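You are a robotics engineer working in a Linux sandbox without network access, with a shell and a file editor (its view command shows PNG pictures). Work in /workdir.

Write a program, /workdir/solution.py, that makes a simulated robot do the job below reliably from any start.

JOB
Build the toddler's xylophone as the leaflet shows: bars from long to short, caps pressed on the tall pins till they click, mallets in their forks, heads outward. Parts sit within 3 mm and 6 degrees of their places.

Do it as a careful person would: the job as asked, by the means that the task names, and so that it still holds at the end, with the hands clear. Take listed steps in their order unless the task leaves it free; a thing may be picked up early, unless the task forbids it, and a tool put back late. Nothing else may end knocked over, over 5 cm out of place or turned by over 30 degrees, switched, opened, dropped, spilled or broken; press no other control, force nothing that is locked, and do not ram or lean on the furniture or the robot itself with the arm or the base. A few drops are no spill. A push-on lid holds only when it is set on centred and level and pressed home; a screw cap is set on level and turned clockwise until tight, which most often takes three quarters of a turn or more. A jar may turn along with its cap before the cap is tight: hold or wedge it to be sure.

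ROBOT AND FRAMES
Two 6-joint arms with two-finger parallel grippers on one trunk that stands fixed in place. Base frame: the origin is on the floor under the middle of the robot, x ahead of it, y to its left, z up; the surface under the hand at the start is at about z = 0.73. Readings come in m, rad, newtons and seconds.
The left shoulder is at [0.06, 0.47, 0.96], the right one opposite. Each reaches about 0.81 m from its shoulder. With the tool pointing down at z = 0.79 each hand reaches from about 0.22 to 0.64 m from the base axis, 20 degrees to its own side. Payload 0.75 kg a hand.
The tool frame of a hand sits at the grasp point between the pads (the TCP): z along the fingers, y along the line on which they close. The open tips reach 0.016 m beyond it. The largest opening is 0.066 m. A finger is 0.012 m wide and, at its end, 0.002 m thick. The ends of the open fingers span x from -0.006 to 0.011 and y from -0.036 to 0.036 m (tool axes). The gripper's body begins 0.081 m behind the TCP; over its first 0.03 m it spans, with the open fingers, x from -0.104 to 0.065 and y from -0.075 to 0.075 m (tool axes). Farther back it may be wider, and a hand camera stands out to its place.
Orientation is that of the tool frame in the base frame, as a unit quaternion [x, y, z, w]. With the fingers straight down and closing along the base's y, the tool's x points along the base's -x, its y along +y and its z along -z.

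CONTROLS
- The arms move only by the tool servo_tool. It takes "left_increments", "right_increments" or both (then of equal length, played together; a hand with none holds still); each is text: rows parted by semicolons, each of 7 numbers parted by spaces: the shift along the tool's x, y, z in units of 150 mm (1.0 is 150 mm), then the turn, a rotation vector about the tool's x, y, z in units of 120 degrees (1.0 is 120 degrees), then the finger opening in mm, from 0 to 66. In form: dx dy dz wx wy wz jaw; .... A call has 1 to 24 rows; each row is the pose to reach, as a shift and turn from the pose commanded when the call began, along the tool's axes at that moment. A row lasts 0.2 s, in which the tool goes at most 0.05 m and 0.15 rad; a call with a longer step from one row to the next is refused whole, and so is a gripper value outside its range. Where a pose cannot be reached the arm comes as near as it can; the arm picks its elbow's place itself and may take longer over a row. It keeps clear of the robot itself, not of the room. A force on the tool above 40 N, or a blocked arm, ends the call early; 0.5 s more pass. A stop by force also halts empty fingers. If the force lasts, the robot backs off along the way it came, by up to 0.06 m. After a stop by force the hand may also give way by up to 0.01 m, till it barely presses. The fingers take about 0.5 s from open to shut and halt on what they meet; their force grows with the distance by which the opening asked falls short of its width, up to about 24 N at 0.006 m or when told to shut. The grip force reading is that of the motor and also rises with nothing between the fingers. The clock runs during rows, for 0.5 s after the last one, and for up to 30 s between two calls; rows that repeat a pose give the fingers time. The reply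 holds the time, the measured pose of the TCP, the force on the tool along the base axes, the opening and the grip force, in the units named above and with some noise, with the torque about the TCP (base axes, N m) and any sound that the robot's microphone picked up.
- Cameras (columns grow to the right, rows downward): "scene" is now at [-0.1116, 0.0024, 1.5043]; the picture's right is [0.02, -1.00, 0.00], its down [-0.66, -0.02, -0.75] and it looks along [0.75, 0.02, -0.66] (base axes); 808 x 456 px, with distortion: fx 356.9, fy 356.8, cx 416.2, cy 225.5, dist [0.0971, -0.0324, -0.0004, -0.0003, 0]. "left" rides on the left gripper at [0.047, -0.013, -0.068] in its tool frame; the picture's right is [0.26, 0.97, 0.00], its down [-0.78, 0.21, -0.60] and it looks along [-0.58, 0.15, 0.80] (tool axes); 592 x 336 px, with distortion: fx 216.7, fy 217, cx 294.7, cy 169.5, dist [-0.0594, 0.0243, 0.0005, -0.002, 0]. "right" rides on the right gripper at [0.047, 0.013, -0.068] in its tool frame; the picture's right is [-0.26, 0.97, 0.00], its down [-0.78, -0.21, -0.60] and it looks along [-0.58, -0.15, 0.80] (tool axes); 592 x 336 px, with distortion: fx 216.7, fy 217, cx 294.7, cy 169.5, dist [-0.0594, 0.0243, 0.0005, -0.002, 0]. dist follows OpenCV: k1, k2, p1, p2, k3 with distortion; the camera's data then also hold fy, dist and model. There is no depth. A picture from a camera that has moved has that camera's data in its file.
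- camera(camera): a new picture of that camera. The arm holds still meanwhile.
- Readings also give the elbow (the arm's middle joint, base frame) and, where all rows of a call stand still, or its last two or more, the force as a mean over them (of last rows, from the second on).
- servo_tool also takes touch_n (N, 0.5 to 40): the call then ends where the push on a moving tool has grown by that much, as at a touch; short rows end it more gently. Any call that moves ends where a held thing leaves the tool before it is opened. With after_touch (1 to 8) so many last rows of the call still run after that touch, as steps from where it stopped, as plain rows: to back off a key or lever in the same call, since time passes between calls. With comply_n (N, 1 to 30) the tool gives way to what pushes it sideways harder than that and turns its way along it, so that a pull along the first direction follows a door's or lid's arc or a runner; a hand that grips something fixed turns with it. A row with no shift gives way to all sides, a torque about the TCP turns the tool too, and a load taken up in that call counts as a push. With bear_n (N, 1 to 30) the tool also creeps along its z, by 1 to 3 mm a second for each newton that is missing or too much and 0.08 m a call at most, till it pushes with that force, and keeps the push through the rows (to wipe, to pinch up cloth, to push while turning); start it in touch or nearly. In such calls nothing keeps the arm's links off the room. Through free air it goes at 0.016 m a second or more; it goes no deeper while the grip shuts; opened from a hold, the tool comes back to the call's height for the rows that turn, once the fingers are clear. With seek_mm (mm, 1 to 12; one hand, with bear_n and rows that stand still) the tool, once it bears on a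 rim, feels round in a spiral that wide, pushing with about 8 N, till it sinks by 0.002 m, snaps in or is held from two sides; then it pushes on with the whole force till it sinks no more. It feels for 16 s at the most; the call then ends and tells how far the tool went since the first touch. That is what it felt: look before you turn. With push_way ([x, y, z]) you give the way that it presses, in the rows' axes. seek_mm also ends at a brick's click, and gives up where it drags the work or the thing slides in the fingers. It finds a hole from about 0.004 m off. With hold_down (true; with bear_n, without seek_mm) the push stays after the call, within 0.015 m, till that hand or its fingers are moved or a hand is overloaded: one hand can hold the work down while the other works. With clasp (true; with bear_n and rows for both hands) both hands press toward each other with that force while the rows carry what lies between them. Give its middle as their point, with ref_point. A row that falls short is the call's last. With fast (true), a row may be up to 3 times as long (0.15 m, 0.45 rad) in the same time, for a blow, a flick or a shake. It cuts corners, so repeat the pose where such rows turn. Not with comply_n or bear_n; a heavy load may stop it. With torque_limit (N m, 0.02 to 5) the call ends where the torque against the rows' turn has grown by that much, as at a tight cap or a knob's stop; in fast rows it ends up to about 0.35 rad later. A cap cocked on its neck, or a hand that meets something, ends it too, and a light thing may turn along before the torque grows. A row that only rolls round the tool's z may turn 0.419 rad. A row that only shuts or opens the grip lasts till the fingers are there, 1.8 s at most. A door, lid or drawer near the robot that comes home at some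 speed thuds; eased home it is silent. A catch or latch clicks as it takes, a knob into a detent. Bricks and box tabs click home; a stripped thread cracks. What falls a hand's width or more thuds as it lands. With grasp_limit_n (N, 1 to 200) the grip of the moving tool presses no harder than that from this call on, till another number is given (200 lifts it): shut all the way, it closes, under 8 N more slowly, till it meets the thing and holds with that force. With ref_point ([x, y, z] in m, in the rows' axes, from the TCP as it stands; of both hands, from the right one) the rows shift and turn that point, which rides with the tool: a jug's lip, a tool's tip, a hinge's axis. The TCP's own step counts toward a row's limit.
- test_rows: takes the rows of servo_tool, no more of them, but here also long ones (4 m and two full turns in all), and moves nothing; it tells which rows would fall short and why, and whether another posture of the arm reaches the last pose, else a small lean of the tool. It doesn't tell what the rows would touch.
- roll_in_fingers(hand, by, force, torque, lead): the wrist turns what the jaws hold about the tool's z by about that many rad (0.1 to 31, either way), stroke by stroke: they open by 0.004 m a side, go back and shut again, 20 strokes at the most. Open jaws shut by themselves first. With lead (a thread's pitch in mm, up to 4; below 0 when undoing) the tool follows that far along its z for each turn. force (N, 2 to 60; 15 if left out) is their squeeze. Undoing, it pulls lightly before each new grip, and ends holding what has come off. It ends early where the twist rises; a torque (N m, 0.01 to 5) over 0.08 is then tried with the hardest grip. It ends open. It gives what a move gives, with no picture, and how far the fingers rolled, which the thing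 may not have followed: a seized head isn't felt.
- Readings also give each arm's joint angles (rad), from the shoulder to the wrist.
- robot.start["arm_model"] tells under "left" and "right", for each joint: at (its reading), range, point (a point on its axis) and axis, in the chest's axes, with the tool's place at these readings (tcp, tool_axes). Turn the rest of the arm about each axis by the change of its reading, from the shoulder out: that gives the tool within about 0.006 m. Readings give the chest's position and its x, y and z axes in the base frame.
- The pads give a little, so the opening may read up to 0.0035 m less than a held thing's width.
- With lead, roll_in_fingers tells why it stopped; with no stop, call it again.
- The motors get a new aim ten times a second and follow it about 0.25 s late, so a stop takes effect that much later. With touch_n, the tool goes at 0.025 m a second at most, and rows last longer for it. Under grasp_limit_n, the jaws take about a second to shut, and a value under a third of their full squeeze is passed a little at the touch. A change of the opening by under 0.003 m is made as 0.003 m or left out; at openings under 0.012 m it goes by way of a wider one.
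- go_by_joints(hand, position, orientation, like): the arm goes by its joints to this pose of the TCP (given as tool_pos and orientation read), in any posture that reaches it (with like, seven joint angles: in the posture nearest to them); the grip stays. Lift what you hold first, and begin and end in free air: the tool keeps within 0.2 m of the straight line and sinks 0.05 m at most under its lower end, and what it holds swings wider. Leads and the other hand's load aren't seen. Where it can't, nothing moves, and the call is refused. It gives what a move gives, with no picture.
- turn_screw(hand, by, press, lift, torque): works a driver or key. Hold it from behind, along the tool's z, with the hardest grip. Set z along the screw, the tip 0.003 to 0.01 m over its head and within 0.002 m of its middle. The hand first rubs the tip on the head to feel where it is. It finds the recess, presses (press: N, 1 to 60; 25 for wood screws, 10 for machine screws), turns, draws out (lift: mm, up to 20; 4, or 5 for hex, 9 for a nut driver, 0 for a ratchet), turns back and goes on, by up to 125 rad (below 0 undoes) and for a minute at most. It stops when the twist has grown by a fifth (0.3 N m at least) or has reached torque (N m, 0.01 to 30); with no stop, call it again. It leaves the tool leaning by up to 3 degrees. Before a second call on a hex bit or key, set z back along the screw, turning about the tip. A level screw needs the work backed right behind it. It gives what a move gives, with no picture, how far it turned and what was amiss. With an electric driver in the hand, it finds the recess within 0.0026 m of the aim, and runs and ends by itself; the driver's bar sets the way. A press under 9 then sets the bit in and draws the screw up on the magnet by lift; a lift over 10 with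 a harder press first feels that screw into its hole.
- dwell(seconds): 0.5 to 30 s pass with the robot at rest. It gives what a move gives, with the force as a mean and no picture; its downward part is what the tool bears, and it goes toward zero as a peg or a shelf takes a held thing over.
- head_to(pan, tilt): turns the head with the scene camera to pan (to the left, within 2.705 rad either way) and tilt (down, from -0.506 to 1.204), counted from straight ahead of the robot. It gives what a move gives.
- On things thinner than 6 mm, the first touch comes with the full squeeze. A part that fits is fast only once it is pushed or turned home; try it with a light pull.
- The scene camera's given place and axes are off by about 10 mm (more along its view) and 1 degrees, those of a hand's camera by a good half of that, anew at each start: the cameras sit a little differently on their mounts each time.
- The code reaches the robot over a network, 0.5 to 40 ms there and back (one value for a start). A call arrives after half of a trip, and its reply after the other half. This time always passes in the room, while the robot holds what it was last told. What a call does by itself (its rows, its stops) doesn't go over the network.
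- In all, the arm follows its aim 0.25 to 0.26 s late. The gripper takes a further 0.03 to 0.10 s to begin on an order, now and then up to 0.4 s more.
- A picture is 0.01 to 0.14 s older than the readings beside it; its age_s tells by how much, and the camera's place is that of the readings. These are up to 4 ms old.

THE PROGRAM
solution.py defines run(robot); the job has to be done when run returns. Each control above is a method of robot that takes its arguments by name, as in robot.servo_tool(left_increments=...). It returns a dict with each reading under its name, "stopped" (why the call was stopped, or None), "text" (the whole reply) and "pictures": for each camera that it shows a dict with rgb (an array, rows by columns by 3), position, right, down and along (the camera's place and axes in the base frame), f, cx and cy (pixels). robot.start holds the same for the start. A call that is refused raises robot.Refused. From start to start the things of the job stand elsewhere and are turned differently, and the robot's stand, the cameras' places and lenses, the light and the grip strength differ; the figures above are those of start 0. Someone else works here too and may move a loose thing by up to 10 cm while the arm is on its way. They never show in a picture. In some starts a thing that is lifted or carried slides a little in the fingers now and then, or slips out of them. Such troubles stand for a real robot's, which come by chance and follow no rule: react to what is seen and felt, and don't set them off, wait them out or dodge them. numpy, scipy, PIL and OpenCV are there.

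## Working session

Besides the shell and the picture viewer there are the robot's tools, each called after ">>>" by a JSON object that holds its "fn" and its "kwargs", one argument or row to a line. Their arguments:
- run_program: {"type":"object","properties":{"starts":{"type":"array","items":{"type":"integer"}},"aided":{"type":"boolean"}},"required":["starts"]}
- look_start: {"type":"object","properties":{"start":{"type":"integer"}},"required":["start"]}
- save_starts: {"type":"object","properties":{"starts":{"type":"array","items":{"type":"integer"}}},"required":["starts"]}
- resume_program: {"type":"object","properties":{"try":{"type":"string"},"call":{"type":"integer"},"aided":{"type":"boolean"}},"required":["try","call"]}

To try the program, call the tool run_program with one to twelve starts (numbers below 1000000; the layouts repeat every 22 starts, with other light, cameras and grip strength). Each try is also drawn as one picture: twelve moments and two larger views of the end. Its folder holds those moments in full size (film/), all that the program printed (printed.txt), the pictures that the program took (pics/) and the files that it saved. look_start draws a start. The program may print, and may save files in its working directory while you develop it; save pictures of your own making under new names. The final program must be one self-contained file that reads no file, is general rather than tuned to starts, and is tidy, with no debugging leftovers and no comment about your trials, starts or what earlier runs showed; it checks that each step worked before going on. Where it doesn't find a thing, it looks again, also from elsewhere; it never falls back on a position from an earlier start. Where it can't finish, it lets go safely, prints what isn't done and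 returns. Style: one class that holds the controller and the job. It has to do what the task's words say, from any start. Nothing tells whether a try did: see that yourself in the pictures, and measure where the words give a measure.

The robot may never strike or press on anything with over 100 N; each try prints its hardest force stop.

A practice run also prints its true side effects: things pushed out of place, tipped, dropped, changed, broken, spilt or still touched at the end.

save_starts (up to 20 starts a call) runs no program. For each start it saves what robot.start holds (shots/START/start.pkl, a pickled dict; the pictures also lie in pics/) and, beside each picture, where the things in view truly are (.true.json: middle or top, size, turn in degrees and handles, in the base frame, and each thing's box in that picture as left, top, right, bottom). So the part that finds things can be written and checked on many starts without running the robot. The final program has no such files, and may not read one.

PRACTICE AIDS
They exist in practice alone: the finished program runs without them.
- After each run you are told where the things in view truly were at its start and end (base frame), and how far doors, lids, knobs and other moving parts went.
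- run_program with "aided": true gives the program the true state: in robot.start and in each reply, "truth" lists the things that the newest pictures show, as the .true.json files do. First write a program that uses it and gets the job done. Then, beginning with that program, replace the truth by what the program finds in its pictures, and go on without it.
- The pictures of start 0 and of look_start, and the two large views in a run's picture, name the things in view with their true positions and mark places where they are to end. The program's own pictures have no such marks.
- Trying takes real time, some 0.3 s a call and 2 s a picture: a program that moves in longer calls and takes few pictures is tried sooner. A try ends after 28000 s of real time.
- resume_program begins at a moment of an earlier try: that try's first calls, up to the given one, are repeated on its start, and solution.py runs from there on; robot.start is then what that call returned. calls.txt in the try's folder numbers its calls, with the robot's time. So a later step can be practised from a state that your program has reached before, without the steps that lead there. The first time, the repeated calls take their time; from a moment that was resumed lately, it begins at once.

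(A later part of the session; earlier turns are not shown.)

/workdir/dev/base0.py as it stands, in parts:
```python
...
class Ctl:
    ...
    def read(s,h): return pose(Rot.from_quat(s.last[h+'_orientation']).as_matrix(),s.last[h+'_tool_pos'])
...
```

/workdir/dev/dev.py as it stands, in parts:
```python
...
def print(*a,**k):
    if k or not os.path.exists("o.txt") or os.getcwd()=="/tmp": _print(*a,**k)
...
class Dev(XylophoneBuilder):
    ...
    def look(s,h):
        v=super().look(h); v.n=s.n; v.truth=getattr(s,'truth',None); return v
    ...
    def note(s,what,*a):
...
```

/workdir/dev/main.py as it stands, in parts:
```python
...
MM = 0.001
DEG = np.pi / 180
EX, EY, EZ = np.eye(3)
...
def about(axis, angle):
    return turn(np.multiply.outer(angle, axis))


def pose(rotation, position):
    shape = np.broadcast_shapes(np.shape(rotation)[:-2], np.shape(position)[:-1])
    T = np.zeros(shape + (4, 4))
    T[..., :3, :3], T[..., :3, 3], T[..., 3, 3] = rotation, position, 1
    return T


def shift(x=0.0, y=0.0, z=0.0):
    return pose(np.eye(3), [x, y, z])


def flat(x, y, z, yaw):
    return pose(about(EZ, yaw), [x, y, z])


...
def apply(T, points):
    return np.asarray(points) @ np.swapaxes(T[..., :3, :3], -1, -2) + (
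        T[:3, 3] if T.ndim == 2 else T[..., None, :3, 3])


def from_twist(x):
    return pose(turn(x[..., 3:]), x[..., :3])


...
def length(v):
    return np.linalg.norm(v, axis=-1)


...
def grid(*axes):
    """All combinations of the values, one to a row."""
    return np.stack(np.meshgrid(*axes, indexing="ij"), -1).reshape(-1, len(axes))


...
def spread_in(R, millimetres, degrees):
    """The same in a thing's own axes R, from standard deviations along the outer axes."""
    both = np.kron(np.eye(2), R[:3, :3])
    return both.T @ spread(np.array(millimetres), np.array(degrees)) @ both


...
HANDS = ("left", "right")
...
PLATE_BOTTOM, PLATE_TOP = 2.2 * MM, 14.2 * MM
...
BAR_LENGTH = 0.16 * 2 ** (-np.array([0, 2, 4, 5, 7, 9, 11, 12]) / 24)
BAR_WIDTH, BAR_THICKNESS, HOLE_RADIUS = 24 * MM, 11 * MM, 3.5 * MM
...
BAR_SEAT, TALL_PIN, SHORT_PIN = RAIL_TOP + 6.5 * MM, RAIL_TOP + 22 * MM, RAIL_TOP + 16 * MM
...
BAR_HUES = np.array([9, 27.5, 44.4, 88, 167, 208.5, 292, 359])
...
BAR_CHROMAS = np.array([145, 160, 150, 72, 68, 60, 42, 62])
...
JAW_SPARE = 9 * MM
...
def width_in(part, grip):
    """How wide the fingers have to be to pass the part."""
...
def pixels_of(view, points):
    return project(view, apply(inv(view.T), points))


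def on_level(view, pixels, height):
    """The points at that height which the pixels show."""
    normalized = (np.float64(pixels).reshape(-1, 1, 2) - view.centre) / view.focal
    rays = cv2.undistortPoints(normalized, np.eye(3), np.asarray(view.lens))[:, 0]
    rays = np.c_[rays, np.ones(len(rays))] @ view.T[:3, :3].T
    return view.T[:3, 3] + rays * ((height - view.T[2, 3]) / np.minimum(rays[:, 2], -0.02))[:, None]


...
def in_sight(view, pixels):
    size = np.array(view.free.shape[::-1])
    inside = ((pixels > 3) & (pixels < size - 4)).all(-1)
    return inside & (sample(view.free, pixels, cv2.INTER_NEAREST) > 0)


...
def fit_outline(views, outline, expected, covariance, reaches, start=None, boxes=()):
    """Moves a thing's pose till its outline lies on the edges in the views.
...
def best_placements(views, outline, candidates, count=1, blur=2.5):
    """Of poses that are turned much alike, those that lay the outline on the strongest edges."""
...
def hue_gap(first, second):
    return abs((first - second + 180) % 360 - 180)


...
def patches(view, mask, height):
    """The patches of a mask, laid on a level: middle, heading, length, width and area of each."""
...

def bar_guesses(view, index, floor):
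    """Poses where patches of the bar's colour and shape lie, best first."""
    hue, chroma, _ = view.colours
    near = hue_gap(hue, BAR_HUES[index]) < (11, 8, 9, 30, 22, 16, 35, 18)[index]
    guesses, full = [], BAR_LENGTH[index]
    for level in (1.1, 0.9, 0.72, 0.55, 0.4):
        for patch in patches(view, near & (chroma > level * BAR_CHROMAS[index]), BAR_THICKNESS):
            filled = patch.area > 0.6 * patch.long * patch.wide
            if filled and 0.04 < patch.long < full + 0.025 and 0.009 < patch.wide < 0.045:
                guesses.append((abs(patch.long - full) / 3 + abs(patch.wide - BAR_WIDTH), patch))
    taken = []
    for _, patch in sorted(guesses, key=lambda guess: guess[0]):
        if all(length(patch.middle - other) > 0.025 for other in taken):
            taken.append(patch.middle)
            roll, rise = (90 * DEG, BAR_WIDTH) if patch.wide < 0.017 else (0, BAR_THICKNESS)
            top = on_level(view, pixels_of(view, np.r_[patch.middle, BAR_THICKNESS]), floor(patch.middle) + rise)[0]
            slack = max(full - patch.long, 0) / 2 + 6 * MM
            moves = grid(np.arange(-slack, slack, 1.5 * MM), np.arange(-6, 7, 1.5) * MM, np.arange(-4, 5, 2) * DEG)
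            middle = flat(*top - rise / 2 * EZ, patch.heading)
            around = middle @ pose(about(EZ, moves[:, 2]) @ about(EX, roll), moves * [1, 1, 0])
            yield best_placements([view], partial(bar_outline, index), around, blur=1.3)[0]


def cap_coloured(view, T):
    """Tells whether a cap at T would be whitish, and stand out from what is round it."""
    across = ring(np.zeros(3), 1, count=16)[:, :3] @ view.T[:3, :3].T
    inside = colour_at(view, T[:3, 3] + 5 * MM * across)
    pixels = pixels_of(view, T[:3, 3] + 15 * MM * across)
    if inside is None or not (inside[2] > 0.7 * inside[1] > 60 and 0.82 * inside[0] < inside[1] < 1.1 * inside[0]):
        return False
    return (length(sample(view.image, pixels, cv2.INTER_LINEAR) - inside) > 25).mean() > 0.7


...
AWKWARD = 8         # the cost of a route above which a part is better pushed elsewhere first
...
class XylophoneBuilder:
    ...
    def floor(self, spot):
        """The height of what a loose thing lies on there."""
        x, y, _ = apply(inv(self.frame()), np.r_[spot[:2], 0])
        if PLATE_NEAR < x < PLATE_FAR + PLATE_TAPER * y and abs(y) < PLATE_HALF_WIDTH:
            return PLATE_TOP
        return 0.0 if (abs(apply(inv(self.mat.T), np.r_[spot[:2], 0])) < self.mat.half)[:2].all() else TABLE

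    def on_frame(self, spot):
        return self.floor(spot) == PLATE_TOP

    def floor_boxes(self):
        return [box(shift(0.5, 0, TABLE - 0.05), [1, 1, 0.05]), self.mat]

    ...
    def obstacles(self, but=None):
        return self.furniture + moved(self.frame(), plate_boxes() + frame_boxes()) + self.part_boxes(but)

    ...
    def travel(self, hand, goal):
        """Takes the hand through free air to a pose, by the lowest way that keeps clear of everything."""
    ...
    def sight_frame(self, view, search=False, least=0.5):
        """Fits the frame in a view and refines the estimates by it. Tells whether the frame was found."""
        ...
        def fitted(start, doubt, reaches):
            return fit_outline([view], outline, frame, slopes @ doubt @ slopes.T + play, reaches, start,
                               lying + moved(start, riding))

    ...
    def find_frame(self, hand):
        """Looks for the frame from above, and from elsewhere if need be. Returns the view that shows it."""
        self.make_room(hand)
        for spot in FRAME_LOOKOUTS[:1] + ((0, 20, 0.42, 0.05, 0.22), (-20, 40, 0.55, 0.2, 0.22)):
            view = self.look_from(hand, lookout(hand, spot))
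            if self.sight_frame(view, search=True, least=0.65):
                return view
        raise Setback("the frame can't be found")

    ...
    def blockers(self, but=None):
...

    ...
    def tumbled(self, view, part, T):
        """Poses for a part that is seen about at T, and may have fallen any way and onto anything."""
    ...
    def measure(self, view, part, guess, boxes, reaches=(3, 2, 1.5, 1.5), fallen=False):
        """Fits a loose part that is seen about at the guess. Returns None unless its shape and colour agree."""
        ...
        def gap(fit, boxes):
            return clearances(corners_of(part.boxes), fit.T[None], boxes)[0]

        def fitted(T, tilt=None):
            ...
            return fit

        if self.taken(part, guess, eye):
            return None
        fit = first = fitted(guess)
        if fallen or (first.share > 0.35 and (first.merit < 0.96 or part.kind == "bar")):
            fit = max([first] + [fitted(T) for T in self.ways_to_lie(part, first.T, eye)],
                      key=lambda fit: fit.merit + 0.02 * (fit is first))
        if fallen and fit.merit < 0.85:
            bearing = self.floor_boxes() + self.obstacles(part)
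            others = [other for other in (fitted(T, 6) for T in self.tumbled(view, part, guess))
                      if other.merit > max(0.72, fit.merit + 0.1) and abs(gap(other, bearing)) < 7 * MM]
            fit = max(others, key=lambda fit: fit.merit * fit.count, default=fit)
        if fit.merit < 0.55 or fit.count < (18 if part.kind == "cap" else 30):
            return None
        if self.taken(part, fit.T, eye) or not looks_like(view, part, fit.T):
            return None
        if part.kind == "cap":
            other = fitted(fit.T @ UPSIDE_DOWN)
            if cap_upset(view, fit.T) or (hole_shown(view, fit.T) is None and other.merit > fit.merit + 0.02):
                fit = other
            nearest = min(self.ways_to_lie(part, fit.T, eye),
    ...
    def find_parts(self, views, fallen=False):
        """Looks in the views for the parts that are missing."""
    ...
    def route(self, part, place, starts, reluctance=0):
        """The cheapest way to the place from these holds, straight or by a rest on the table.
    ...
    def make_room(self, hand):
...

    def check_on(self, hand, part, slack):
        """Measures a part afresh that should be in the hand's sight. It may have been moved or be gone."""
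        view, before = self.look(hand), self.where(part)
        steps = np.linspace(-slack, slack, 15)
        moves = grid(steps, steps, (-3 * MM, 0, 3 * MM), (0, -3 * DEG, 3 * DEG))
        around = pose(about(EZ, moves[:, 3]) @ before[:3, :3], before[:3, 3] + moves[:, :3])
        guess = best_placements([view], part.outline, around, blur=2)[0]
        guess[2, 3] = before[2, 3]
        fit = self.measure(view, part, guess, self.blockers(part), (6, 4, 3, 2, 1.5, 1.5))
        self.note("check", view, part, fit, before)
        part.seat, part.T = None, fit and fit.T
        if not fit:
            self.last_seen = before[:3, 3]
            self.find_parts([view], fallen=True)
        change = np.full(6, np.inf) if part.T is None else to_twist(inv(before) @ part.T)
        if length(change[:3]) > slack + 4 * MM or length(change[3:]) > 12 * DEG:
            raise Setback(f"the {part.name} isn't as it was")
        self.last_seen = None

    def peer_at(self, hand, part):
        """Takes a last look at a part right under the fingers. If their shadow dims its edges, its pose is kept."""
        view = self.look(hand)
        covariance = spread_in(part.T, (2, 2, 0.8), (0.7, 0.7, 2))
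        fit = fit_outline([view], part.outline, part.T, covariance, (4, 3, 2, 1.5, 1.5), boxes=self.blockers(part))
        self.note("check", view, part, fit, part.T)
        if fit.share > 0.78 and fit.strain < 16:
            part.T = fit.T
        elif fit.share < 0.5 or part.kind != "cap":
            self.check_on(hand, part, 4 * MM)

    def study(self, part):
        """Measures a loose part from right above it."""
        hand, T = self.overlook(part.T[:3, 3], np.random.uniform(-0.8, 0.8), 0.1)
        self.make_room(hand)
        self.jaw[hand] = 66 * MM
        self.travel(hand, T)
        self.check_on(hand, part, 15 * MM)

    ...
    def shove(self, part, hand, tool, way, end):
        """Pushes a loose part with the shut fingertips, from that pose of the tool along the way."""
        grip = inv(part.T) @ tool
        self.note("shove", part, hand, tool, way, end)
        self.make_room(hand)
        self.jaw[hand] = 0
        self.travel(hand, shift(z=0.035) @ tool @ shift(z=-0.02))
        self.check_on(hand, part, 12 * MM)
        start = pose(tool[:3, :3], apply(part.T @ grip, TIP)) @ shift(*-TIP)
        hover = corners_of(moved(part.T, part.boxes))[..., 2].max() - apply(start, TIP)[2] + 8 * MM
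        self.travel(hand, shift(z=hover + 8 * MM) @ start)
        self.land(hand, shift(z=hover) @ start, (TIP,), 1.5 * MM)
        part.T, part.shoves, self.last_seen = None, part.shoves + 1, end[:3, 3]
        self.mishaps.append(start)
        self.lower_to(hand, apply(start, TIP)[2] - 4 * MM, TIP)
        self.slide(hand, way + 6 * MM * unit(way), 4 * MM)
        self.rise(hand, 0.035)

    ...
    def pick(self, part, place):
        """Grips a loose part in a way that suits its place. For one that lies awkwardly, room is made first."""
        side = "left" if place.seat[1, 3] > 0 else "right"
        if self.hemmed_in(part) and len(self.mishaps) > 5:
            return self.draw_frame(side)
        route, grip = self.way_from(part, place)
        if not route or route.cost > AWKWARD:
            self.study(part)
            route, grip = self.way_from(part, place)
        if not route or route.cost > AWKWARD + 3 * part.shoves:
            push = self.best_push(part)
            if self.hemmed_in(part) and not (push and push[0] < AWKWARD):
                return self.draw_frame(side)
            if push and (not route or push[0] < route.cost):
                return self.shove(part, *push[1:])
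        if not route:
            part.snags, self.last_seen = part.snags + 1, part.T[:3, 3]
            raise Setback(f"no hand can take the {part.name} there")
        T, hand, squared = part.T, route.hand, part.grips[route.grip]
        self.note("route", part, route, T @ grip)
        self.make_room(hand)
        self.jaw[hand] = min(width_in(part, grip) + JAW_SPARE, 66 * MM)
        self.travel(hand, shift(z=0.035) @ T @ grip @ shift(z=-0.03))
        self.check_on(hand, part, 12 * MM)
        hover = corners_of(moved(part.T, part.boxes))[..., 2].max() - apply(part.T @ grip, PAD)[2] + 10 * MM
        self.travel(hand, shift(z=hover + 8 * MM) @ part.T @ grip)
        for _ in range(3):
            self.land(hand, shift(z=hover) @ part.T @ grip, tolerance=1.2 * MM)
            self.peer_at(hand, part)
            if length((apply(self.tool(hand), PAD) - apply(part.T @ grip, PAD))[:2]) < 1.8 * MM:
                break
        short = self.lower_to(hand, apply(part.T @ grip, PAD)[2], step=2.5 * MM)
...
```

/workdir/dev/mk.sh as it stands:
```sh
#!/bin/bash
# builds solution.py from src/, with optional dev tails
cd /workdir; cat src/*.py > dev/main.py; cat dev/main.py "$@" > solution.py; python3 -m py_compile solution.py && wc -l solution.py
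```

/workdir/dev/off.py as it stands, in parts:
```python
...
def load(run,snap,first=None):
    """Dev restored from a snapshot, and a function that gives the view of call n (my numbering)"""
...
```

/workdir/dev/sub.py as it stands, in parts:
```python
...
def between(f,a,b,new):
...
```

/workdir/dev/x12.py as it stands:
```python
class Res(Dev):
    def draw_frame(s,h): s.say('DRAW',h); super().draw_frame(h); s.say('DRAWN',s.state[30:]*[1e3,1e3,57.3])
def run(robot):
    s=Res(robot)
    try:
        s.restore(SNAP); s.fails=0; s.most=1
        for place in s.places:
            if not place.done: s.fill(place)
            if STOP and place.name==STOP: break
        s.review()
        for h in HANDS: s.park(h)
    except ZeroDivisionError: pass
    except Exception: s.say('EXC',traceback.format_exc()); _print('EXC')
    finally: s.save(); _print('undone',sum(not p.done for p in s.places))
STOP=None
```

```bash
cd /workdir; cat dev/x11.py dev/x9.py; cat dev/sub.py; cat dev/final.sh
```

```text
class Dropper(Dev):
    P=dict(bar=.3,cap=.2,mallet=.8); most=1; drop_hand=None; quota=0
    def fill(s,place):
        s.quota=int(np.random.random()<s.P[place.kind] and not getattr(place,'had',0)); place.had=1; super().fill(place)
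    def dig_out(s,cap,place,spot): s.say('DIG',cap.T is not None and show(cap.T),spot*1000); super().dig_out(cap,place,spot); s.say('DUG',cap.T is not None and show(cap.T))
    def note(s,what,*a):
        if what=='gripped': a[1].fresh=True
        if what=='route': s.final=a[1] and a[1].final
        super().note(what,*a)
    def travel(s,hand,goal):
        p=s.held[hand]
        if p and getattr(p,'fresh',0) and s.quota and (s.final or np.random.random()<.3):
            if not s.anchored[hand]: s.anchor(hand)
            s.drop_hand=hand; s.quota=0
        if p: p.fresh=False
        super().travel(hand,goal)
    def call(s,c,**k):
        h=s.drop_hand
        if not(h and c=='servo_tool'): return super().call(c,**k)
        s.drop_hand=None; rows=k[h+'_increments'].split('; '); p=s.held[h]; n=len(rows)
        j=np.random.randint(1,max(n-2,2))
        k[h+'_increments']='; '.join(rows[:j]+[r.rsplit(' ',1)[0]+' %.1f'%(p.width*1000+8) for r in rows[j:j+2]])
        super().call(c,**k); s.command[h],s.anchored[h]=s.joints(h),False; s.set_jaw(h,0)
        raise Setback('DROP %s row %d of %d at %s'%(p.name,j,n,apply(inv(s.frame()),apply(s.tool(h),PAD))*1000))
def run(robot):
    np.random.seed(int(robot.start['pictures']['scene']['rgb'].sum())%2**31); s=Dropper(robot)
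    try: s.run()
    except ZeroDivisionError: pass
    except Exception: s.say('EXC',traceback.format_exc()); _print('EXC')
    finally: s.save(); _print('undone',sum(not p.done for p in s.places))
def run(robot):
    s=Dev(robot)
    try: s.run()
    except ZeroDivisionError: pass
    except Exception: s.say('EXC',traceback.format_exc()); _print('EXC')
    finally: s.save(); _print('undone',sum(not p.done for p in s.places))
def sub(f,a,b,n=1):
    f={'A':'src/a_geometry.py','B':'src/b_models.py','C':'src/c_vision.py','D':'src/d_control.py','E':'src/e_survey.py','F':'src/f_plan.py','G':'src/g_job.py','H':'src/h_run.py'}.get(f,f)
    f='/workdir/'+f; s=open(f).read(); assert s.count(a)>=1,(f,a); assert n==0 or s.count(a)==1,('many',f,a); open(f,'w').write(s.replace(a,b))
def between(f,a,b,new):
    f={'A':'src/a_geometry.py','B':'src/b_models.py','C':'src/c_vision.py','D':'src/d_control.py','E':'src/e_survey.py','F':'src/f_plan.py','G':'src/g_job.py','H':'src/h_run.py'}.get(f,f)
    f='/workdir/'+f; s=open(f).read(); i=s.index(a); j=s.index(b,i+1) if b else len(s); open(f,'w').write(s[:i]+new+s[j:])
#!/bin/bash
# builds the clean solution.py from src/
cd /workdir; cat src/*.py | grep -v '^ *self\.note(' | python3 -c "
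import sys; s=sys.stdin.read(); a='\n    def note(self, *what):\n        pass\n'; assert a in s; s=s.replace(a,''); assert 'note' not in s; sys.stdout.write(s)" > solution.py; python3 -m py_compile solution.py && wc -l solution.py; awk 'length>120{print NR": "length}' solution.py
```

```bash
cd /workdir; cat > dev/t57.py <<'E'
exec(open('/workdir/dev/off.py').read())
def P(*a): return from_twist(np.r_[np.array(a[:3])*MM,np.array(a[3:])*DEG])
A=P(539.8,98,53.8,-65.8,-23.8,16.7); B=P(521.3,119.4,56.3,88.4,25.9,26.6)
cases=[('runs/041_start154',90,282,A),('runs/041_start154',288,294,B),('runs/041_start154',531,641,B)]
k0,step=int(sys.argv[1]),int(sys.argv[2]); j=0
for run,a,b,true in cases:
    snaps=sorted((int(f.split('_')[-1][:-4]),f) for f in glob.glob(run+'/s/*.pkl'))
    ns=[int(os.path.basename(f)[:3]) for f in sorted(glob.glob(run+'/d/*_frame.jpg'))]+[206,266,278,632]
    for n in sorted(ns):
        if not a<=n<=b: continue
        j+=1
        if j%step!=k0: continue
        s,view=load(run,[f for k,f in snaps if k<n][-1]); s.say=lambda *a:None; s.pic=lambda *a:None
        part=next(p for p in s.parts if p.name=='orange bar'); part.T=None; got=[]
        s.note=lambda w,*a: w=='found' and got.append(a[1])
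        s.correction={h:np.eye(4) for h in HANDS}
        v=view(n); s.sight_frame(v,least=.7); t=time.time(); s.find_parts([v],fallen=True); t=time.time()-t
        f=fit_outline([v],part.outline,true,spread_in(true,(2,2,1),(1,1,2)),(6,4,3,2,1.5,1.5),boxes=s.blockers(part))
        ends=in_sight(v,pixels_of(v,apply(true,[[.075,0,0],[-.075,0,0]])))
        print(n,v.hand,'ends',ends*1,'true %.2f %3d'%(f.share,f.count),'%.1fs'%t,*['%s roll %.0f %.2f %d'%((g.T-true)[:3,3]*1000,np.degrees(np.arccos(abs(g.T[:3,2]@true[:3,2]))),g.share,g.count) for g in got])
E
export OMP_NUM_THREADS=1; (python3 dev/t57.py 0 2 > /tmp/a0 & python3 dev/t57.py 1 2 > /tmp/a1; wait); sort -n /tmp/a0 /tmp/a1 | tee /tmp/base57 | awk '$8>25 || NF>9'
```

```text
92 left ends [1 1] true 1.00 152 2.1s
94 left ends [1 1] true 0.98 145 2.2s
96 left ends [0 1] true 0.99 127 1.1s [ 0.4 -0.7  0.1] roll 1 0.99 126
107 left ends [1 1] true 0.99 162 2.1s
109 left ends [1 1] true 0.99 163 1.7s
111 left ends [1 1] true 0.97 134 2.5s
113 left ends [0 1] true 0.88  80 1.6s
115 left ends [0 1] true 0.99  95 1.4s
117 left ends [1 1] true 1.00 122 5.3s
119 left ends [0 1] true 0.89  56 1.5s
127 left ends [1 1] true 0.99 162 0.2s
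129 left ends [1 0] true 1.00  58 5.3s [-0.7  0.6  1.5] roll 2 1.00 58
139 left ends [1 1] true 0.99 163 3.1s [0.1 0.2 0.3] roll 1 0.99 163
149 left ends [1 1] true 0.99 162 2.4s
151 left ends [1 1] true 1.00 164 1.7s
153 left ends [1 1] true 0.99 149 1.9s
155 left ends [1 1] true 1.00  93 6.2s
157 left ends [0 1] true 0.97  91 1.5s
159 left ends [1 1] true 0.98 127 5.2s
167 left ends [1 1] true 0.84 103 3.8s
170 left ends [1 1] true 1.00 163 3.0s [-0.2 -0.2  0.6] roll 1 1.00 163
189 left ends [1 1] true 0.99 163 0.0s
192 left ends [1 1] true 0.98 153 3.3s
195 left ends [1 1] true 0.99 147 2.9s
197 left ends [0 1] true 0.82  83 1.8s
199 left ends [0 1] true 1.00  99 1.4s [ 0.2  0.6 -0.9] roll 1 1.00 99
206 left ends [1 1] true 0.99 157 4.1s
225 left ends [1 1] true 0.99 163 1.9s
227 left ends [1 1] true 1.00 164 2.6s
229 left ends [1 1] true 0.95 127 2.5s
231 left ends [1 1] true 0.89  94 3.5s
233 left ends [0 1] true 0.99 126 2.9s [-0.   0.6 -0.2] roll 1 1.00 127
247 left ends [1 1] true 1.00 164 0.0s
250 left ends [1 1] true 0.99 160 3.2s
253 left ends [0 1] true 1.00 109 1.1s [-0.3  0.5  0.2] roll 1 1.00 110
260 left ends [1 1] true 0.99 163 2.2s
262 left ends [1 1] true 1.00 164 0.0s
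264 left ends [0 0] true 0.97 115 4.3s [-0.1 -0.   0. ] roll 0 0.97 115
266 left ends [0 1] true 0.98 128 2.6s
272 left ends [1 0] true 1.00  88 1.5s
274 left ends [1 1] true 0.99 162 2.1s
276 left ends [0 0] true 0.98 116 7.6s [ 0.1 -0.1 -0.1] roll 0 0.98 116
278 left ends [0 1] true 0.99 132 2.0s
289 left ends [1 0] true 0.98  84 1.5s
292 left ends [1 0] true 0.95 140 0.0s
294 left ends [1 1] true 0.99 137 3.2s [ 1.   0.2 -0.4] roll 0 0.99 136
532 left ends [1 1] true 0.88  61 1.4s
535 left ends [1 1] true 0.87 130 0.0s
538 left ends [1 1] true 0.98 131 3.0s
540 left ends [1 1] true 1.00  97 1.4s
542 left ends [0 1] true 0.81 100 1.5s
544 left ends [1 1] true 0.96 115 0.0s
548 left ends [0 1] true 1.00  40 2.5s
554 left ends [0 1] true 0.95  92 4.1s [ 1.3 -1.3  7.5] roll 2 0.97 95
575 left ends [1 1] true 0.93  66 1.6s [11.1  8.3 10.1] roll 5 0.80 71
580 left ends [1 1] true 0.90  63 4.0s [ 5.6  4.1 10.7] roll 3 0.90 77
584 left ends [1 1] true 0.97  93 1.4s
586 left ends [1 1] true 0.90 146 0.0s
588 left ends [0 1] true 0.98 105 1.5s [ 0.2  0.  -0.9] roll 1 0.98 102
609 left ends [1 1] true 0.90  63 1.5s [7.2 5.5 7.1] roll 3 0.87 72
613 left ends [1 1] true 0.91  64 1.5s [7.8 5.8 7.6] roll 3 0.86 72
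617 left ends [1 1] true 0.92  65 1.4s [ 6.3  4.6 13.5] roll 3 0.82 71
626 left ends [1 1] true 0.94  67 1.4s [6.8 5.2 7. ] roll 3 0.86 73
632 left ends [1 1] true 0.99 161 2.7s
635 left ends [1 1] true 0.99 155 0.0s
637 left ends [1 1] true 0.85 138 0.0s
640 left ends [0 1] true 0.99 126 2.8s [-0.2 -0.  -0.5] roll 1 0.99 126
```

```bash
cd /workdir; cp -r src src_v41; python3 - <<'E'
import sys; sys.path.insert(0,'/workdir/dev'); from sub import *
between('C','def bar_guesses','def cap_coloured','''def bar_patches(view, index, height):
    """The patches of the bar's colour that have its shape if they lie at that height, best first."""
    hue, chroma, _ = view.colours
    near = hue_gap(hue, BAR_HUES[index]) < (11, 8, 9, 30, 22, 16, 35, 18)[index]
    fitting, taken, full = [], [], BAR_LENGTH[index]
    for level in (1.1, 0.9, 0.72, 0.55, 0.4):
        for patch in patches(view, near & (chroma > level * BAR_CHROMAS[index]), height):
            filled = patch.area > 0.6 * patch.long * patch.wide
            if filled and 0.04 < patch.long < full + 0.025 and 0.009 < patch.wide < 0.045:
                fitting.append(patch)
    for patch in sorted(fitting, key=lambda patch: abs(patch.long - full) / 3 + abs(patch.wide - BAR_WIDTH)):
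        if all(length(patch.middle - other.middle) > 0.025 for other in taken):
            taken.append(patch)
    return taken


def bar_guesses(view, index, floor):
    """Poses of the bar on the table, and on top of what the frame carries."""
    for lift in (0, BAR_SEAT):
        for patch in bar_patches(view, index, lift + BAR_THICKNESS):
            if lift and floor(patch.middle) != PLATE_TOP:
                continue
            roll, rise = (90 * DEG, BAR_WIDTH) if patch.wide < 0.017 else (0, BAR_THICKNESS)
            seen = pixels_of(view, np.r_[patch.middle, lift + BAR_THICKNESS])
            top = on_level(view, seen, (lift or floor(patch.middle)) + rise)[0]
            slack = max(BAR_LENGTH[index] - patch.long, 0) / 2 + 6 * MM
            moves = grid(np.arange(-slack, slack, 1.5 * MM), np.arange(-6, 7, 1.5) * MM, np.arange(-4, 5, 2) * DEG)
            middle = flat(*top - rise / 2 * EZ, patch.heading)
            around = middle @ pose(about(EZ, moves[:, 2]) @ about(EX, roll), moves * [1, 1, 0])
            yield best_placements([view], partial(bar_outline, index), around, blur=1.3)[0]


''')
sub('E','''        if fallen and fit.merit < 0.85:
            bearing = self.floor_boxes() + self.obstacles(part)
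            others = [other for other in (fitted(T, 6) for T in self.tumbled(view, part, guess))
                      if other.merit > max(0.72, fit.merit + 0.1) and abs(gap(other, bearing)) < 7 * MM]
            fit = max(others, key=lambda fit: fit.merit * fit.count, default=fit)
''','''        perched = part.kind == "bar" and self.on_frame(fit.T[:3, 3])
        if fallen and (fit.merit < 0.85 or perched):
            bearing, least = self.floor_boxes() + self.obstacles(part), 0.72 if perched else max(0.72, fit.merit + 0.1)
            others = [other for other in (fitted(T, 6) for T in self.tumbled(view, part, guess))
                      if other.merit > least and abs(gap(other, bearing)) < 7 * MM]
            fit = max(others + [fit] * perched, key=lambda fit: fit.merit * fit.count, default=fit)
''')
E
cat src/*.py > dev/main.py; export OMP_NUM_THREADS=1; (python3 dev/t57.py 0 2 > /tmp/a0 & python3 dev/t57.py 1 2 > /tmp/a1; wait); sort -n /tmp/a0 /tmp/a1 | awk '$8>25 || NF>9'
```

```text
92 left ends [1 1] true 1.00 152 3.1s [ 0.4 -0.2  0.2] roll 1 1.00 152
94 left ends [1 1] true 0.98 145 5.2s [ 0.2 -0.1 -0.2] roll 1 0.99 146
96 left ends [0 1] true 0.99 127 2.0s [ 0.4 -0.7  0.1] roll 1 0.99 126
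107 left ends [1 1] true 0.99 162 5.0s [ 0.1 -0.1  0.2] roll 1 0.99 162
109 left ends [1 1] true 0.99 163 4.1s [-0.2 -0.2 -0.2] roll 1 0.99 163
111 left ends [1 1] true 0.97 134 5.6s [ 0.4 -0.8 -0.1] roll 0 0.97 134
113 left ends [0 1] true 0.88  80 3.0s
115 left ends [0 1] true 0.99  95 2.6s
117 left ends [1 1] true 1.00 122 5.6s [-0.6 -0.2  0.5] roll 2 0.98 119
119 left ends [0 1] true 0.89  56 2.8s
127 left ends [1 1] true 0.99 162 1.2s [-0.3 -0.3  0.6] roll 1 0.99 163
129 left ends [1 0] true 1.00  58 5.4s [-0.5  0.3  1.1] roll 2 1.00 58
139 left ends [1 1] true 0.99 163 5.6s [0.  0.1 0.2] roll 1 0.99 163
149 left ends [1 1] true 0.99 162 5.0s [-0.1  0.1  0.1] roll 1 0.99 162
151 left ends [1 1] true 1.00 164 4.4s [-0.2 -0.1  0.5] roll 1 1.00 164
153 left ends [1 1] true 0.99 149 4.4s [ 0.4 -0.7 -0.2] roll 0 0.99 149
155 left ends [1 1] true 1.00  93 6.4s [-0.8 -0.1  0.6] roll 1 0.99 92
157 left ends [0 1] true 0.97  91 2.9s
159 left ends [1 1] true 0.98 127 5.8s [-0.6 -0.1  0.7] roll 1 0.95 123
167 left ends [1 1] true 0.84 103 5.0s
170 left ends [1 1] true 1.00 163 3.7s [-0.2 -0.2  0.6] roll 1 1.00 163
189 left ends [1 1] true 0.99 163 1.1s [-0.3  0.3  0.2] roll 1 0.99 163
192 left ends [1 1] true 0.98 153 6.6s [-0.3  0.1  0.1] roll 1 0.98 153
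195 left ends [1 1] true 0.99 147 6.7s [ 0.2 -0.4 -0.4] roll 0 0.99 146
197 left ends [0 1] true 0.82  83 3.1s
199 left ends [0 1] true 1.00  99 2.9s [ 0.2  0.6 -0.9] roll 1 1.00 99
206 left ends [1 1] true 0.99 157 7.6s [-0.6  0.1  0.6] roll 1 0.98 156
225 left ends [1 1] true 0.99 163 4.9s [-0.5  0.5  0.1] roll 1 0.99 163
227 left ends [1 1] true 1.00 164 5.5s [-0.6  0.3  0.3] roll 1 1.00 164
229 left ends [1 1] true 0.95 127 5.2s [ 0.1 -0.   0.1] roll 1 0.95 127
231 left ends [1 1] true 0.89  94 5.2s [-1.6 -2.   3.4] roll 9 0.94 89
233 left ends [0 1] true 0.99 126 3.9s [-0.   0.6 -0.2] roll 1 1.00 127
247 left ends [1 1] true 1.00 164 1.4s [-0.6  0.4  0.2] roll 1 1.00 164
250 left ends [1 1] true 0.99 160 5.9s [-0.6  0.1  0.2] roll 1 0.99 159
253 left ends [0 1] true 1.00 109 2.1s [-0.3  0.5  0.2] roll 1 1.00 110
260 left ends [1 1] true 0.99 163 5.6s [-0.5  0.5  0.1] roll 1 0.99 163
262 left ends [1 1] true 1.00 164 1.2s [-0.7  0.4  0.4] roll 1 1.00 164
264 left ends [0 0] true 0.97 115 7.5s [-0.1 -0.   0. ] roll 0 0.97 115
266 left ends [0 1] true 0.98 128 3.5s [-0.4  0.1  0.3] roll 1 0.98 128
272 left ends [1 0] true 1.00  88 3.1s
274 left ends [1 1] true 0.99 162 5.6s [-0.6  0.3  0.3] roll 1 0.99 162
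276 left ends [0 0] true 0.98 116 12.6s [ 0.1 -0.1 -0.1] roll 0 0.98 116
278 left ends [0 1] true 0.99 132 4.9s [-0.9  0.2  0.9] roll 1 0.99 132
289 left ends [1 0] true 0.98  84 3.0s [ 28.1  21.5 -12.6] roll 4 0.75 96
292 left ends [1 0] true 0.95 140 1.6s [ 0.2  0.8 -0. ] roll 0 0.96 140
294 left ends [1 1] true 0.99 137 6.7s [ 0.9  0.3 -0.1] roll 0 0.99 138
532 left ends [1 1] true 0.88  61 3.2s [0.6 0.7 6.2] roll 2 0.96 92
535 left ends [1 1] true 0.87 130 1.5s [-0.6 -0.3 -0.3] roll 0 0.88 132
538 left ends [1 1] true 0.98 131 4.7s [ 0.3 -0.5 -0.6] roll 0 0.98 131
540 left ends [1 1] true 1.00  97 2.8s
542 left ends [0 1] true 0.81 100 3.4s
544 left ends [1 1] true 0.96 115 1.4s
548 left ends [0 1] true 1.00  40 4.3s
554 left ends [0 1] true 0.95  92 5.3s [ 1.3 -1.3  7.5] roll 2 0.97 95
575 left ends [1 1] true 0.93  66 3.4s [-3.3 -1.6  2.5] roll 2 0.87 83
580 left ends [1 1] true 0.90  63 5.7s [0.8 1.3 6.6] roll 3 0.97 95
584 left ends [1 1] true 0.97  93 3.2s [0.8 1.3 6.3] roll 3 0.93 90
586 left ends [1 1] true 0.90 146 1.5s [-0.3 -0.1 -0.4] roll 0 0.90 146
588 left ends [0 1] true 0.98 105 3.0s [ 0.2  0.  -0.9] roll 1 0.98 102
609 left ends [1 1] true 0.90  63 2.9s [-0.8  0.3 -1.7] roll 3 0.99 93
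613 left ends [1 1] true 0.91  64 3.0s [0.1 0.9 2.5] roll 3 0.97 93
617 left ends [1 1] true 0.92  65 2.7s [0.1 0.9 2.4] roll 3 0.95 91
626 left ends [1 1] true 0.94  67 3.0s [ 0.7  1.2 11.2] roll 2 0.97 95
632 left ends [1 1] true 0.99 161 3.7s [-0.7 -0.   0.1] roll 0 0.99 161
635 left ends [1 1] true 0.99 155 1.5s [-0.5  1.2  1.3] roll 4 0.99 152
637 left ends [1 1] true 0.85 138 1.2s [-0.3  0.2  0.2] roll 1 0.85 138
640 left ends [0 1] true 0.99 126 4.9s [-0.2 -0.  -0.5] roll 1 0.99 126
```

```bash
cd /workdir; python3 - <<'E'
import sys; sys.path.insert(0,'/workdir/dev'); from sub import *
sub('D','''    def floor_boxes(self):''','''    def perched(self, part, T):
        """Tells whether this is a bar that lies somewhere on the frame, at a height that has to be measured."""
        return part.kind == "bar" and self.on_frame(T[:3, 3])

    def floor_boxes(self):''')
sub('E','''        perched = part.kind == "bar" and self.on_frame(fit.T[:3, 3])
''','''        perched = self.perched(part, fit.T)
''')
sub('G','''        fit = self.measure(view, part, guess, self.blockers(part), (6, 4, 3, 2, 1.5, 1.5))
''','''        fit = self.measure(view, part, guess, self.blockers(part), (6, 4, 3, 2, 1.5, 1.5), self.perched(part, before))
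''')
between('G','    def peer_at','    def study','''    def peer_at(self, hand, part, slack=4 * MM):
        """Takes a close look at a part that was just measured. If shadows dim a cap's edges, its pose is kept."""
        view = self.look(hand)
        covariance = spread_in(part.T, (2, 2, 0.8), (0.7, 0.7, 2))
        fit = fit_outline([view], part.outline, part.T, covariance, (4, 3, 2, 1.5, 1.5), boxes=self.blockers(part))
        self.note("check", view, part, fit, part.T)
        if fit.share > (0.68 if self.perched(part, part.T) else 0.78) and fit.strain < 16:
            part.T = fit.T
        elif fit.share < 0.5 or part.kind != "cap":
            self.check_on(hand, part, slack)

    def approach(self, hand, part, tool):
        """Brings the hand near a loose part and checks on it. A bar's height doesn't show well from so near."""
        self.make_room(hand)
        self.travel(hand, shift(z=0.035) @ tool)
        check = self.peer_at if self.perched(part, part.T) else self.check_on
        check(hand, part, 12 * MM)

''')
sub('G','''        self.make_room(hand)
        self.jaw[hand] = 0
        self.travel(hand, shift(z=0.035) @ tool @ shift(z=-0.02))
        self.check_on(hand, part, 12 * MM)
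''','''        self.jaw[hand] = 0
        self.approach(hand, part, tool @ shift(z=-0.02))
''')
sub('G','''        self.make_room(hand)
        self.jaw[hand] = min(width_in(part, grip) + JAW_SPARE, 66 * MM)
        self.travel(hand, shift(z=0.035) @ T @ grip @ shift(z=-0.03))
        self.check_on(hand, part, 12 * MM)
''','''        self.jaw[hand] = min(width_in(part, grip) + JAW_SPARE, 66 * MM)
        self.approach(hand, part, T @ grip @ shift(z=-0.03))
''')
sub('G','''        if not route or route.cost > AWKWARD:
            self.study(part)''','''        if not route or route.cost > AWKWARD or self.perched(part, part.T):
            self.study(part)''')
E
cat > dev/snap.py <<'E'
SNAP='/workdir/runs/041_start154/s/setback_89.pkl'; STOP='the orange bar'
E
sed -n 86,93p runs/041_start154/calls.txt | cut -c1-150; grep -n "^8[5-9]\|^9[0-2]" runs/041_start154/calls.txt | cut -c1-120; dev/mk.sh dev/dev.py dev/x12.py dev/snap.py
```

```text
86 152.5 s servo_tool
87 154.0 s servo_tool
88 156.6 s servo_tool
89 157.6 s servo_tool
90 159.3 s servo_tool
91 160.0 s go_by_joints
92 161.5 s servo_tool
93 161.5 s camera
85:85 151.6 s servo_tool
86:86 152.5 s servo_tool
87:87 154.0 s servo_tool
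88:88 156.6 s servo_tool
89:89 157.6 s servo_tool
90:90 159.3 s servo_tool
91:91 160.0 s go_by_joints
92:92 161.5 s servo_tool
2293 solution.py
```

>>> {"fn": "resume_program", "kwargs": {
  "try": "041_start154",
  "call": 90
}}

```text
start 154: the program ran to its end; ended at 296 s after 84 calls; force stops 0; side effects: none; picture: runs/042_start154/film.png
truly, at the start (base frame, m): xylophone frame middle [0.521, -0.035, 0.766], turned -90.0 degrees; red tone bar middle [0.595, -0.326, 0.744], turned -88.0 degrees; orange tone bar middle [0.595, 0.2, 0.744], turned -93.0 degrees; yellow tone bar middle [0.575, 0.417, 0.744], turned 69.0 degrees; green tone bar middle [0.595, -0.382, 0.744], turned -91.0 degrees; teal tone bar middle [0.595, -0.27, 0.744], turned -88.0 degrees; blue tone bar middle [0.485, 0.322, 0.744], turned -69.0 degrees; purple tone bar middle [0.611, -0.467, 0.744], turned 119.0 degrees; pink tone bar middle [0.697, 0.343, 0.744], turned -98.0 degrees; xylophone mallet middle [0.676, 0.062, 0.755], turned 90.0 degrees; xylophone mallet middle [0.675, -0.133, 0.755], turned -90.0 degrees; pin cap middle [0.683, 0.271, 0.746], turned 70.0 degrees; pin cap middle [0.391, -0.404, 0.746], turned -65.0 degrees; pin cap middle [0.395, 0.183, 0.746], turned 4.0 degrees; pin cap middle [0.37, -0.296, 0.737], turned -21.0 degrees; pin cap middle [0.396, 0.224, 0.746], turned -126.0 degrees
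truly, at the end (base frame, m): xylophone frame middle [0.521, -0.035, 0.766], turned -90.0 degrees; red tone bar middle [0.55, 0.119, 0.778], turned -90.0 degrees; orange tone bar middle [0.55, 0.074, 0.778], turned -90.0 degrees; yellow tone bar middle [0.575, 0.417, 0.744], turned 69.0 degrees; green tone bar middle [0.595, -0.382, 0.744], turned -91.0 degrees; teal tone bar middle [0.595, -0.27, 0.744], turned -88.0 degrees; blue tone bar middle [0.485, 0.322, 0.744], turned -69.0 degrees; purple tone bar middle [0.611, -0.467, 0.744], turned 119.0 degrees; pink tone bar middle [0.697, 0.343, 0.744], turned -98.0 degrees; xylophone mallet middle [0.676, 0.062, 0.755], turned 90.0 degrees; xylophone mallet middle [0.675, -0.133, 0.755], turned -90.0 degrees; pin cap middle [0.683, 0.271, 0.746], turned 70.0 degrees; pin cap middle [0.391, -0.404, 0.746], turned -65.0 degrees; pin cap middle [0.395, 0.183, 0.746], turned 4.0 degrees; pin cap middle [0.37, -0.296, 0.737], turned -21.0 degrees; pin cap middle [0.396, 0.224, 0.746], turned -126.0 degrees
undone 16
```

```bash
cd /workdir; grep -v '  frame' runs/042_start154/o.txt | cut -c1-150
```

```text
92 162 found orange bar [540.2  97.8  54.  -66.3 -23.5  16.6] 0.99 150
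94 165   check orange bar [539.9  97.1  53.7 -66.9 -24.   16.4] d [-0.3 -0.7 -0.3] 0.99 123
94 165 route orange bar right rest [280.   -0.    4.2 -45.2 -26.1  56. ] cost 2.70 [517.6  80.1  65. ] az 50 tilt 44 xz 0.61 lee 0.11
98 172   check orange bar [538.8  96.7  54.9 -67.8 -24.4  15.6] d [-1.1 -0.4  1.2] 0.95 72
102 178   check orange bar [540.   97.5  55.3 -68.5 -24.8  14.9] d [1.1 0.8 0.4] 0.95 82
106 183   gripped w 10.3 short -5.9 [-4.9  0.   1.5]
107 185 route orange bar right rest [280.   -0.    4.2 -45.2 -26.1  56. ] cost 1.25 [272.8 -29.1  14.1] az 108 tilt 48 xz 0.38 lee 0.44
110 195   held d [ 1.6  0.7 -0.8] [ 2.7 -0.   1.7] 0.97 59
116 204 route orange bar right rest [280.   -0.    4.2 -45.2 -26.1  56. ] cost 1.13 [295.4  -2.3  19.2] az 135 tilt 41 xz 0.13 lee 0.32
118 206   check orange bar [272.3  15.8   4.3 -41.9 -23.9  56. ] d [-12.8  10.7   0.1] 0.72 71
118 206 SETBACK the orange bar isn't as it was
119 208 route orange bar right rest [ 280.     0.     4.2   17.2  -64.2 -137.7] cost 1.24 [284.    7.7  19.1] az 149 tilt 44 xz 0.00 lee 0.20
121 212   check orange bar None
121 212 found orange bar [275.9   9.    1.4  80.   46.6  47. ] 0.91 95
121 212 SETBACK the orange bar isn't as it was
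122 216 route orange bar left rest [280.  340.    4.2 -17.2 -64.2 137.7] cost 1.31 [277.3  12.1  21. ] az -118 tilt 20 xz 0.34 lee 0.47
125 225   check orange bar [276.9   8.5   5.   80.1  48.9  44.9] d [ 1.  -0.4  2.3] 0.97 102
128 229   check orange bar [276.9   8.4   5.   80.3  48.4  45.4] d [-0.  -0.1  0. ] 0.79 100
130 232   gripped w 10.3 short -1.8 [-1.2  0.   1.6]
131 233 route orange bar left rest [280.  340.    4.2 -17.2 -64.2 137.7] cost 1.10 [288.7 347.2  16.8] az -150 tilt 44 xz 0.26 lee 0.58
133 239   held d [-0.8 -0.5  0.7] [ 0.  -1.5  0.2] 0.86 55
139 247 route orange bar left rest [280.  340.    4.2 -17.2 -64.2 137.7] cost 1.11 [288.3 350.8  19.9] az -120 tilt 40 xz 0.00 lee 0.59
141 249   check orange bar None
141 249 found orange bar [282.6 341.5  -4.8  -0.   -0.  150.1] 0.97 112
141 249 SETBACK the orange bar isn't as it was
142 250 route orange bar left final cost 0.01 [287.1 338.9   7.7] az 150 tilt 30 xz 0.50 lee 0.62
144 253   check orange bar [282.7 342.   -3.4   0.1   0.1 150.1] d [0.1 0.5 0.1] 0.93 145
147 257   check orange bar [283.5 341.3  -3.5   0.7  -0.  150.1] d [ 0.8 -0.7 -0. ] 0.98 137
149 259   gripped w 23.0 short -1.3 [-1.  -0.   1.1]
150 261 route orange bar left final cost 0.00 [542.5  73.9  49.2] az 0 tilt 30 xz 0.50 lee 0.25
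153 267   held d [-1.2 -0.5  1.9] [0.5 1.3 0.2] 0.95 103
159 279   held d [ 0. -0.  0.] [ 0.1 -0.   0. ] 0.94 102
159 279   lined [ 0.2  0.3 25.1  0.2  0.2 25.3] 0.1
161 282   held d [-0.2  0.   0. ] [0.2 0.3 0.1] 0.95 103
161 282   lined [-1.   1.4  9.9 -1.   1.1  9.9] 0.0
167 287   verify orange bar [0.1 0.2 1.3 0.1 0.1 0.2] 0.96 118
167 287 DONE the orange bar
167 287 REVIEW
169 289   verify red bar [0.2 0.3 0.6 0.2 0.7 1.1] 0.94 136
169 289   verify orange bar [0.2 0.2 0.4 0.2 0.1 0.6] 1.00 139
172 294 undone []
173 296 real 137 s, in calls 129 s
```

```bash
cd /workdir; cat > dev/snap.py <<'E'
SNAP='/workdir/runs/041_start154/s/setback_530.pkl'; STOP='the orange bar'
E
sed -n 527,535p runs/041_start154/calls.txt | cut -c1-150; dev/mk.sh dev/dev.py dev/x12.py dev/snap.py
```

```text
527 973.7 s camera
528 979.5 s servo_tool
529 980.4 s servo_tool
530 982.3 s servo_tool
531 982.3 s camera
532 984.4 s servo_tool
533 984.4 s camera
534 991.3 s servo_tool
535 992.2 s servo_tool
2293 solution.py
```

>>> {"fn": "resume_program", "kwargs": {
  "try": "041_start154",
  "call": 531
}}

```text
start 154: the program ran to its end; ended at 1435 s after 261 calls; force stops 0; side effects: none; picture: runs/043_start154/film.png
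truly, at the start (base frame, m): xylophone frame middle [0.521, -0.035, 0.766], turned -90.0 degrees; red tone bar middle [0.595, -0.326, 0.744], turned -88.0 degrees; orange tone bar middle [0.595, 0.2, 0.744], turned -93.0 degrees; yellow tone bar middle [0.575, 0.417, 0.744], turned 69.0 degrees; green tone bar middle [0.595, -0.382, 0.744], turned -91.0 degrees; teal tone bar middle [0.595, -0.27, 0.744], turned -88.0 degrees; blue tone bar middle [0.485, 0.322, 0.744], turned -69.0 degrees; purple tone bar middle [0.611, -0.467, 0.744], turned 119.0 degrees; pink tone bar middle [0.697, 0.343, 0.744], turned -98.0 degrees; xylophone mallet middle [0.676, 0.062, 0.755], turned 90.0 degrees; xylophone mallet middle [0.675, -0.133, 0.755], turned -90.0 degrees; pin cap middle [0.683, 0.271, 0.746], turned 70.0 degrees; pin cap middle [0.391, -0.404, 0.746], turned -65.0 degrees; pin cap middle [0.395, 0.183, 0.746], turned 4.0 degrees; pin cap middle [0.37, -0.296, 0.737], turned -21.0 degrees; pin cap middle [0.396, 0.224, 0.746], turned -126.0 degrees
truly, at the end (base frame, m): xylophone frame middle [0.521, -0.035, 0.766], turned -90.0 degrees; red tone bar middle [0.549, 0.12, 0.778], turned -90.0 degrees; orange tone bar middle [0.284, 0.121, 0.735], turned 15.0 degrees; yellow tone bar middle [0.296, 0.01, 0.735], turned 134.0 degrees; green tone bar middle [0.554, -0.024, 0.785], turned -176.0 degrees; teal tone bar middle [0.549, -0.058, 0.778], turned -90.0 degrees; blue tone bar middle [0.55, -0.102, 0.778], turned 91.0 degrees; purple tone bar middle [0.551, -0.159, 0.785], turned 4.0 degrees; pink tone bar middle [0.654, 0.347, 0.744], turned -92.0 degrees; xylophone mallet middle [0.676, 0.062, 0.755], turned 90.0 degrees; xylophone mallet middle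 [0.676, -0.133, 0.755], turned -90.0 degrees; pin cap middle [0.683, 0.271, 0.746], turned 70.0 degrees; pin cap middle [0.391, -0.404, 0.746], turned -65.0 degrees; pin cap middle [0.395, 0.183, 0.746], turned 4.0 degrees; pin cap middle [0.37, -0.296, 0.737], turned -21.0 degrees; pin cap middle [0.396, 0.224, 0.746], turned -126.0 degrees
undone 11
```

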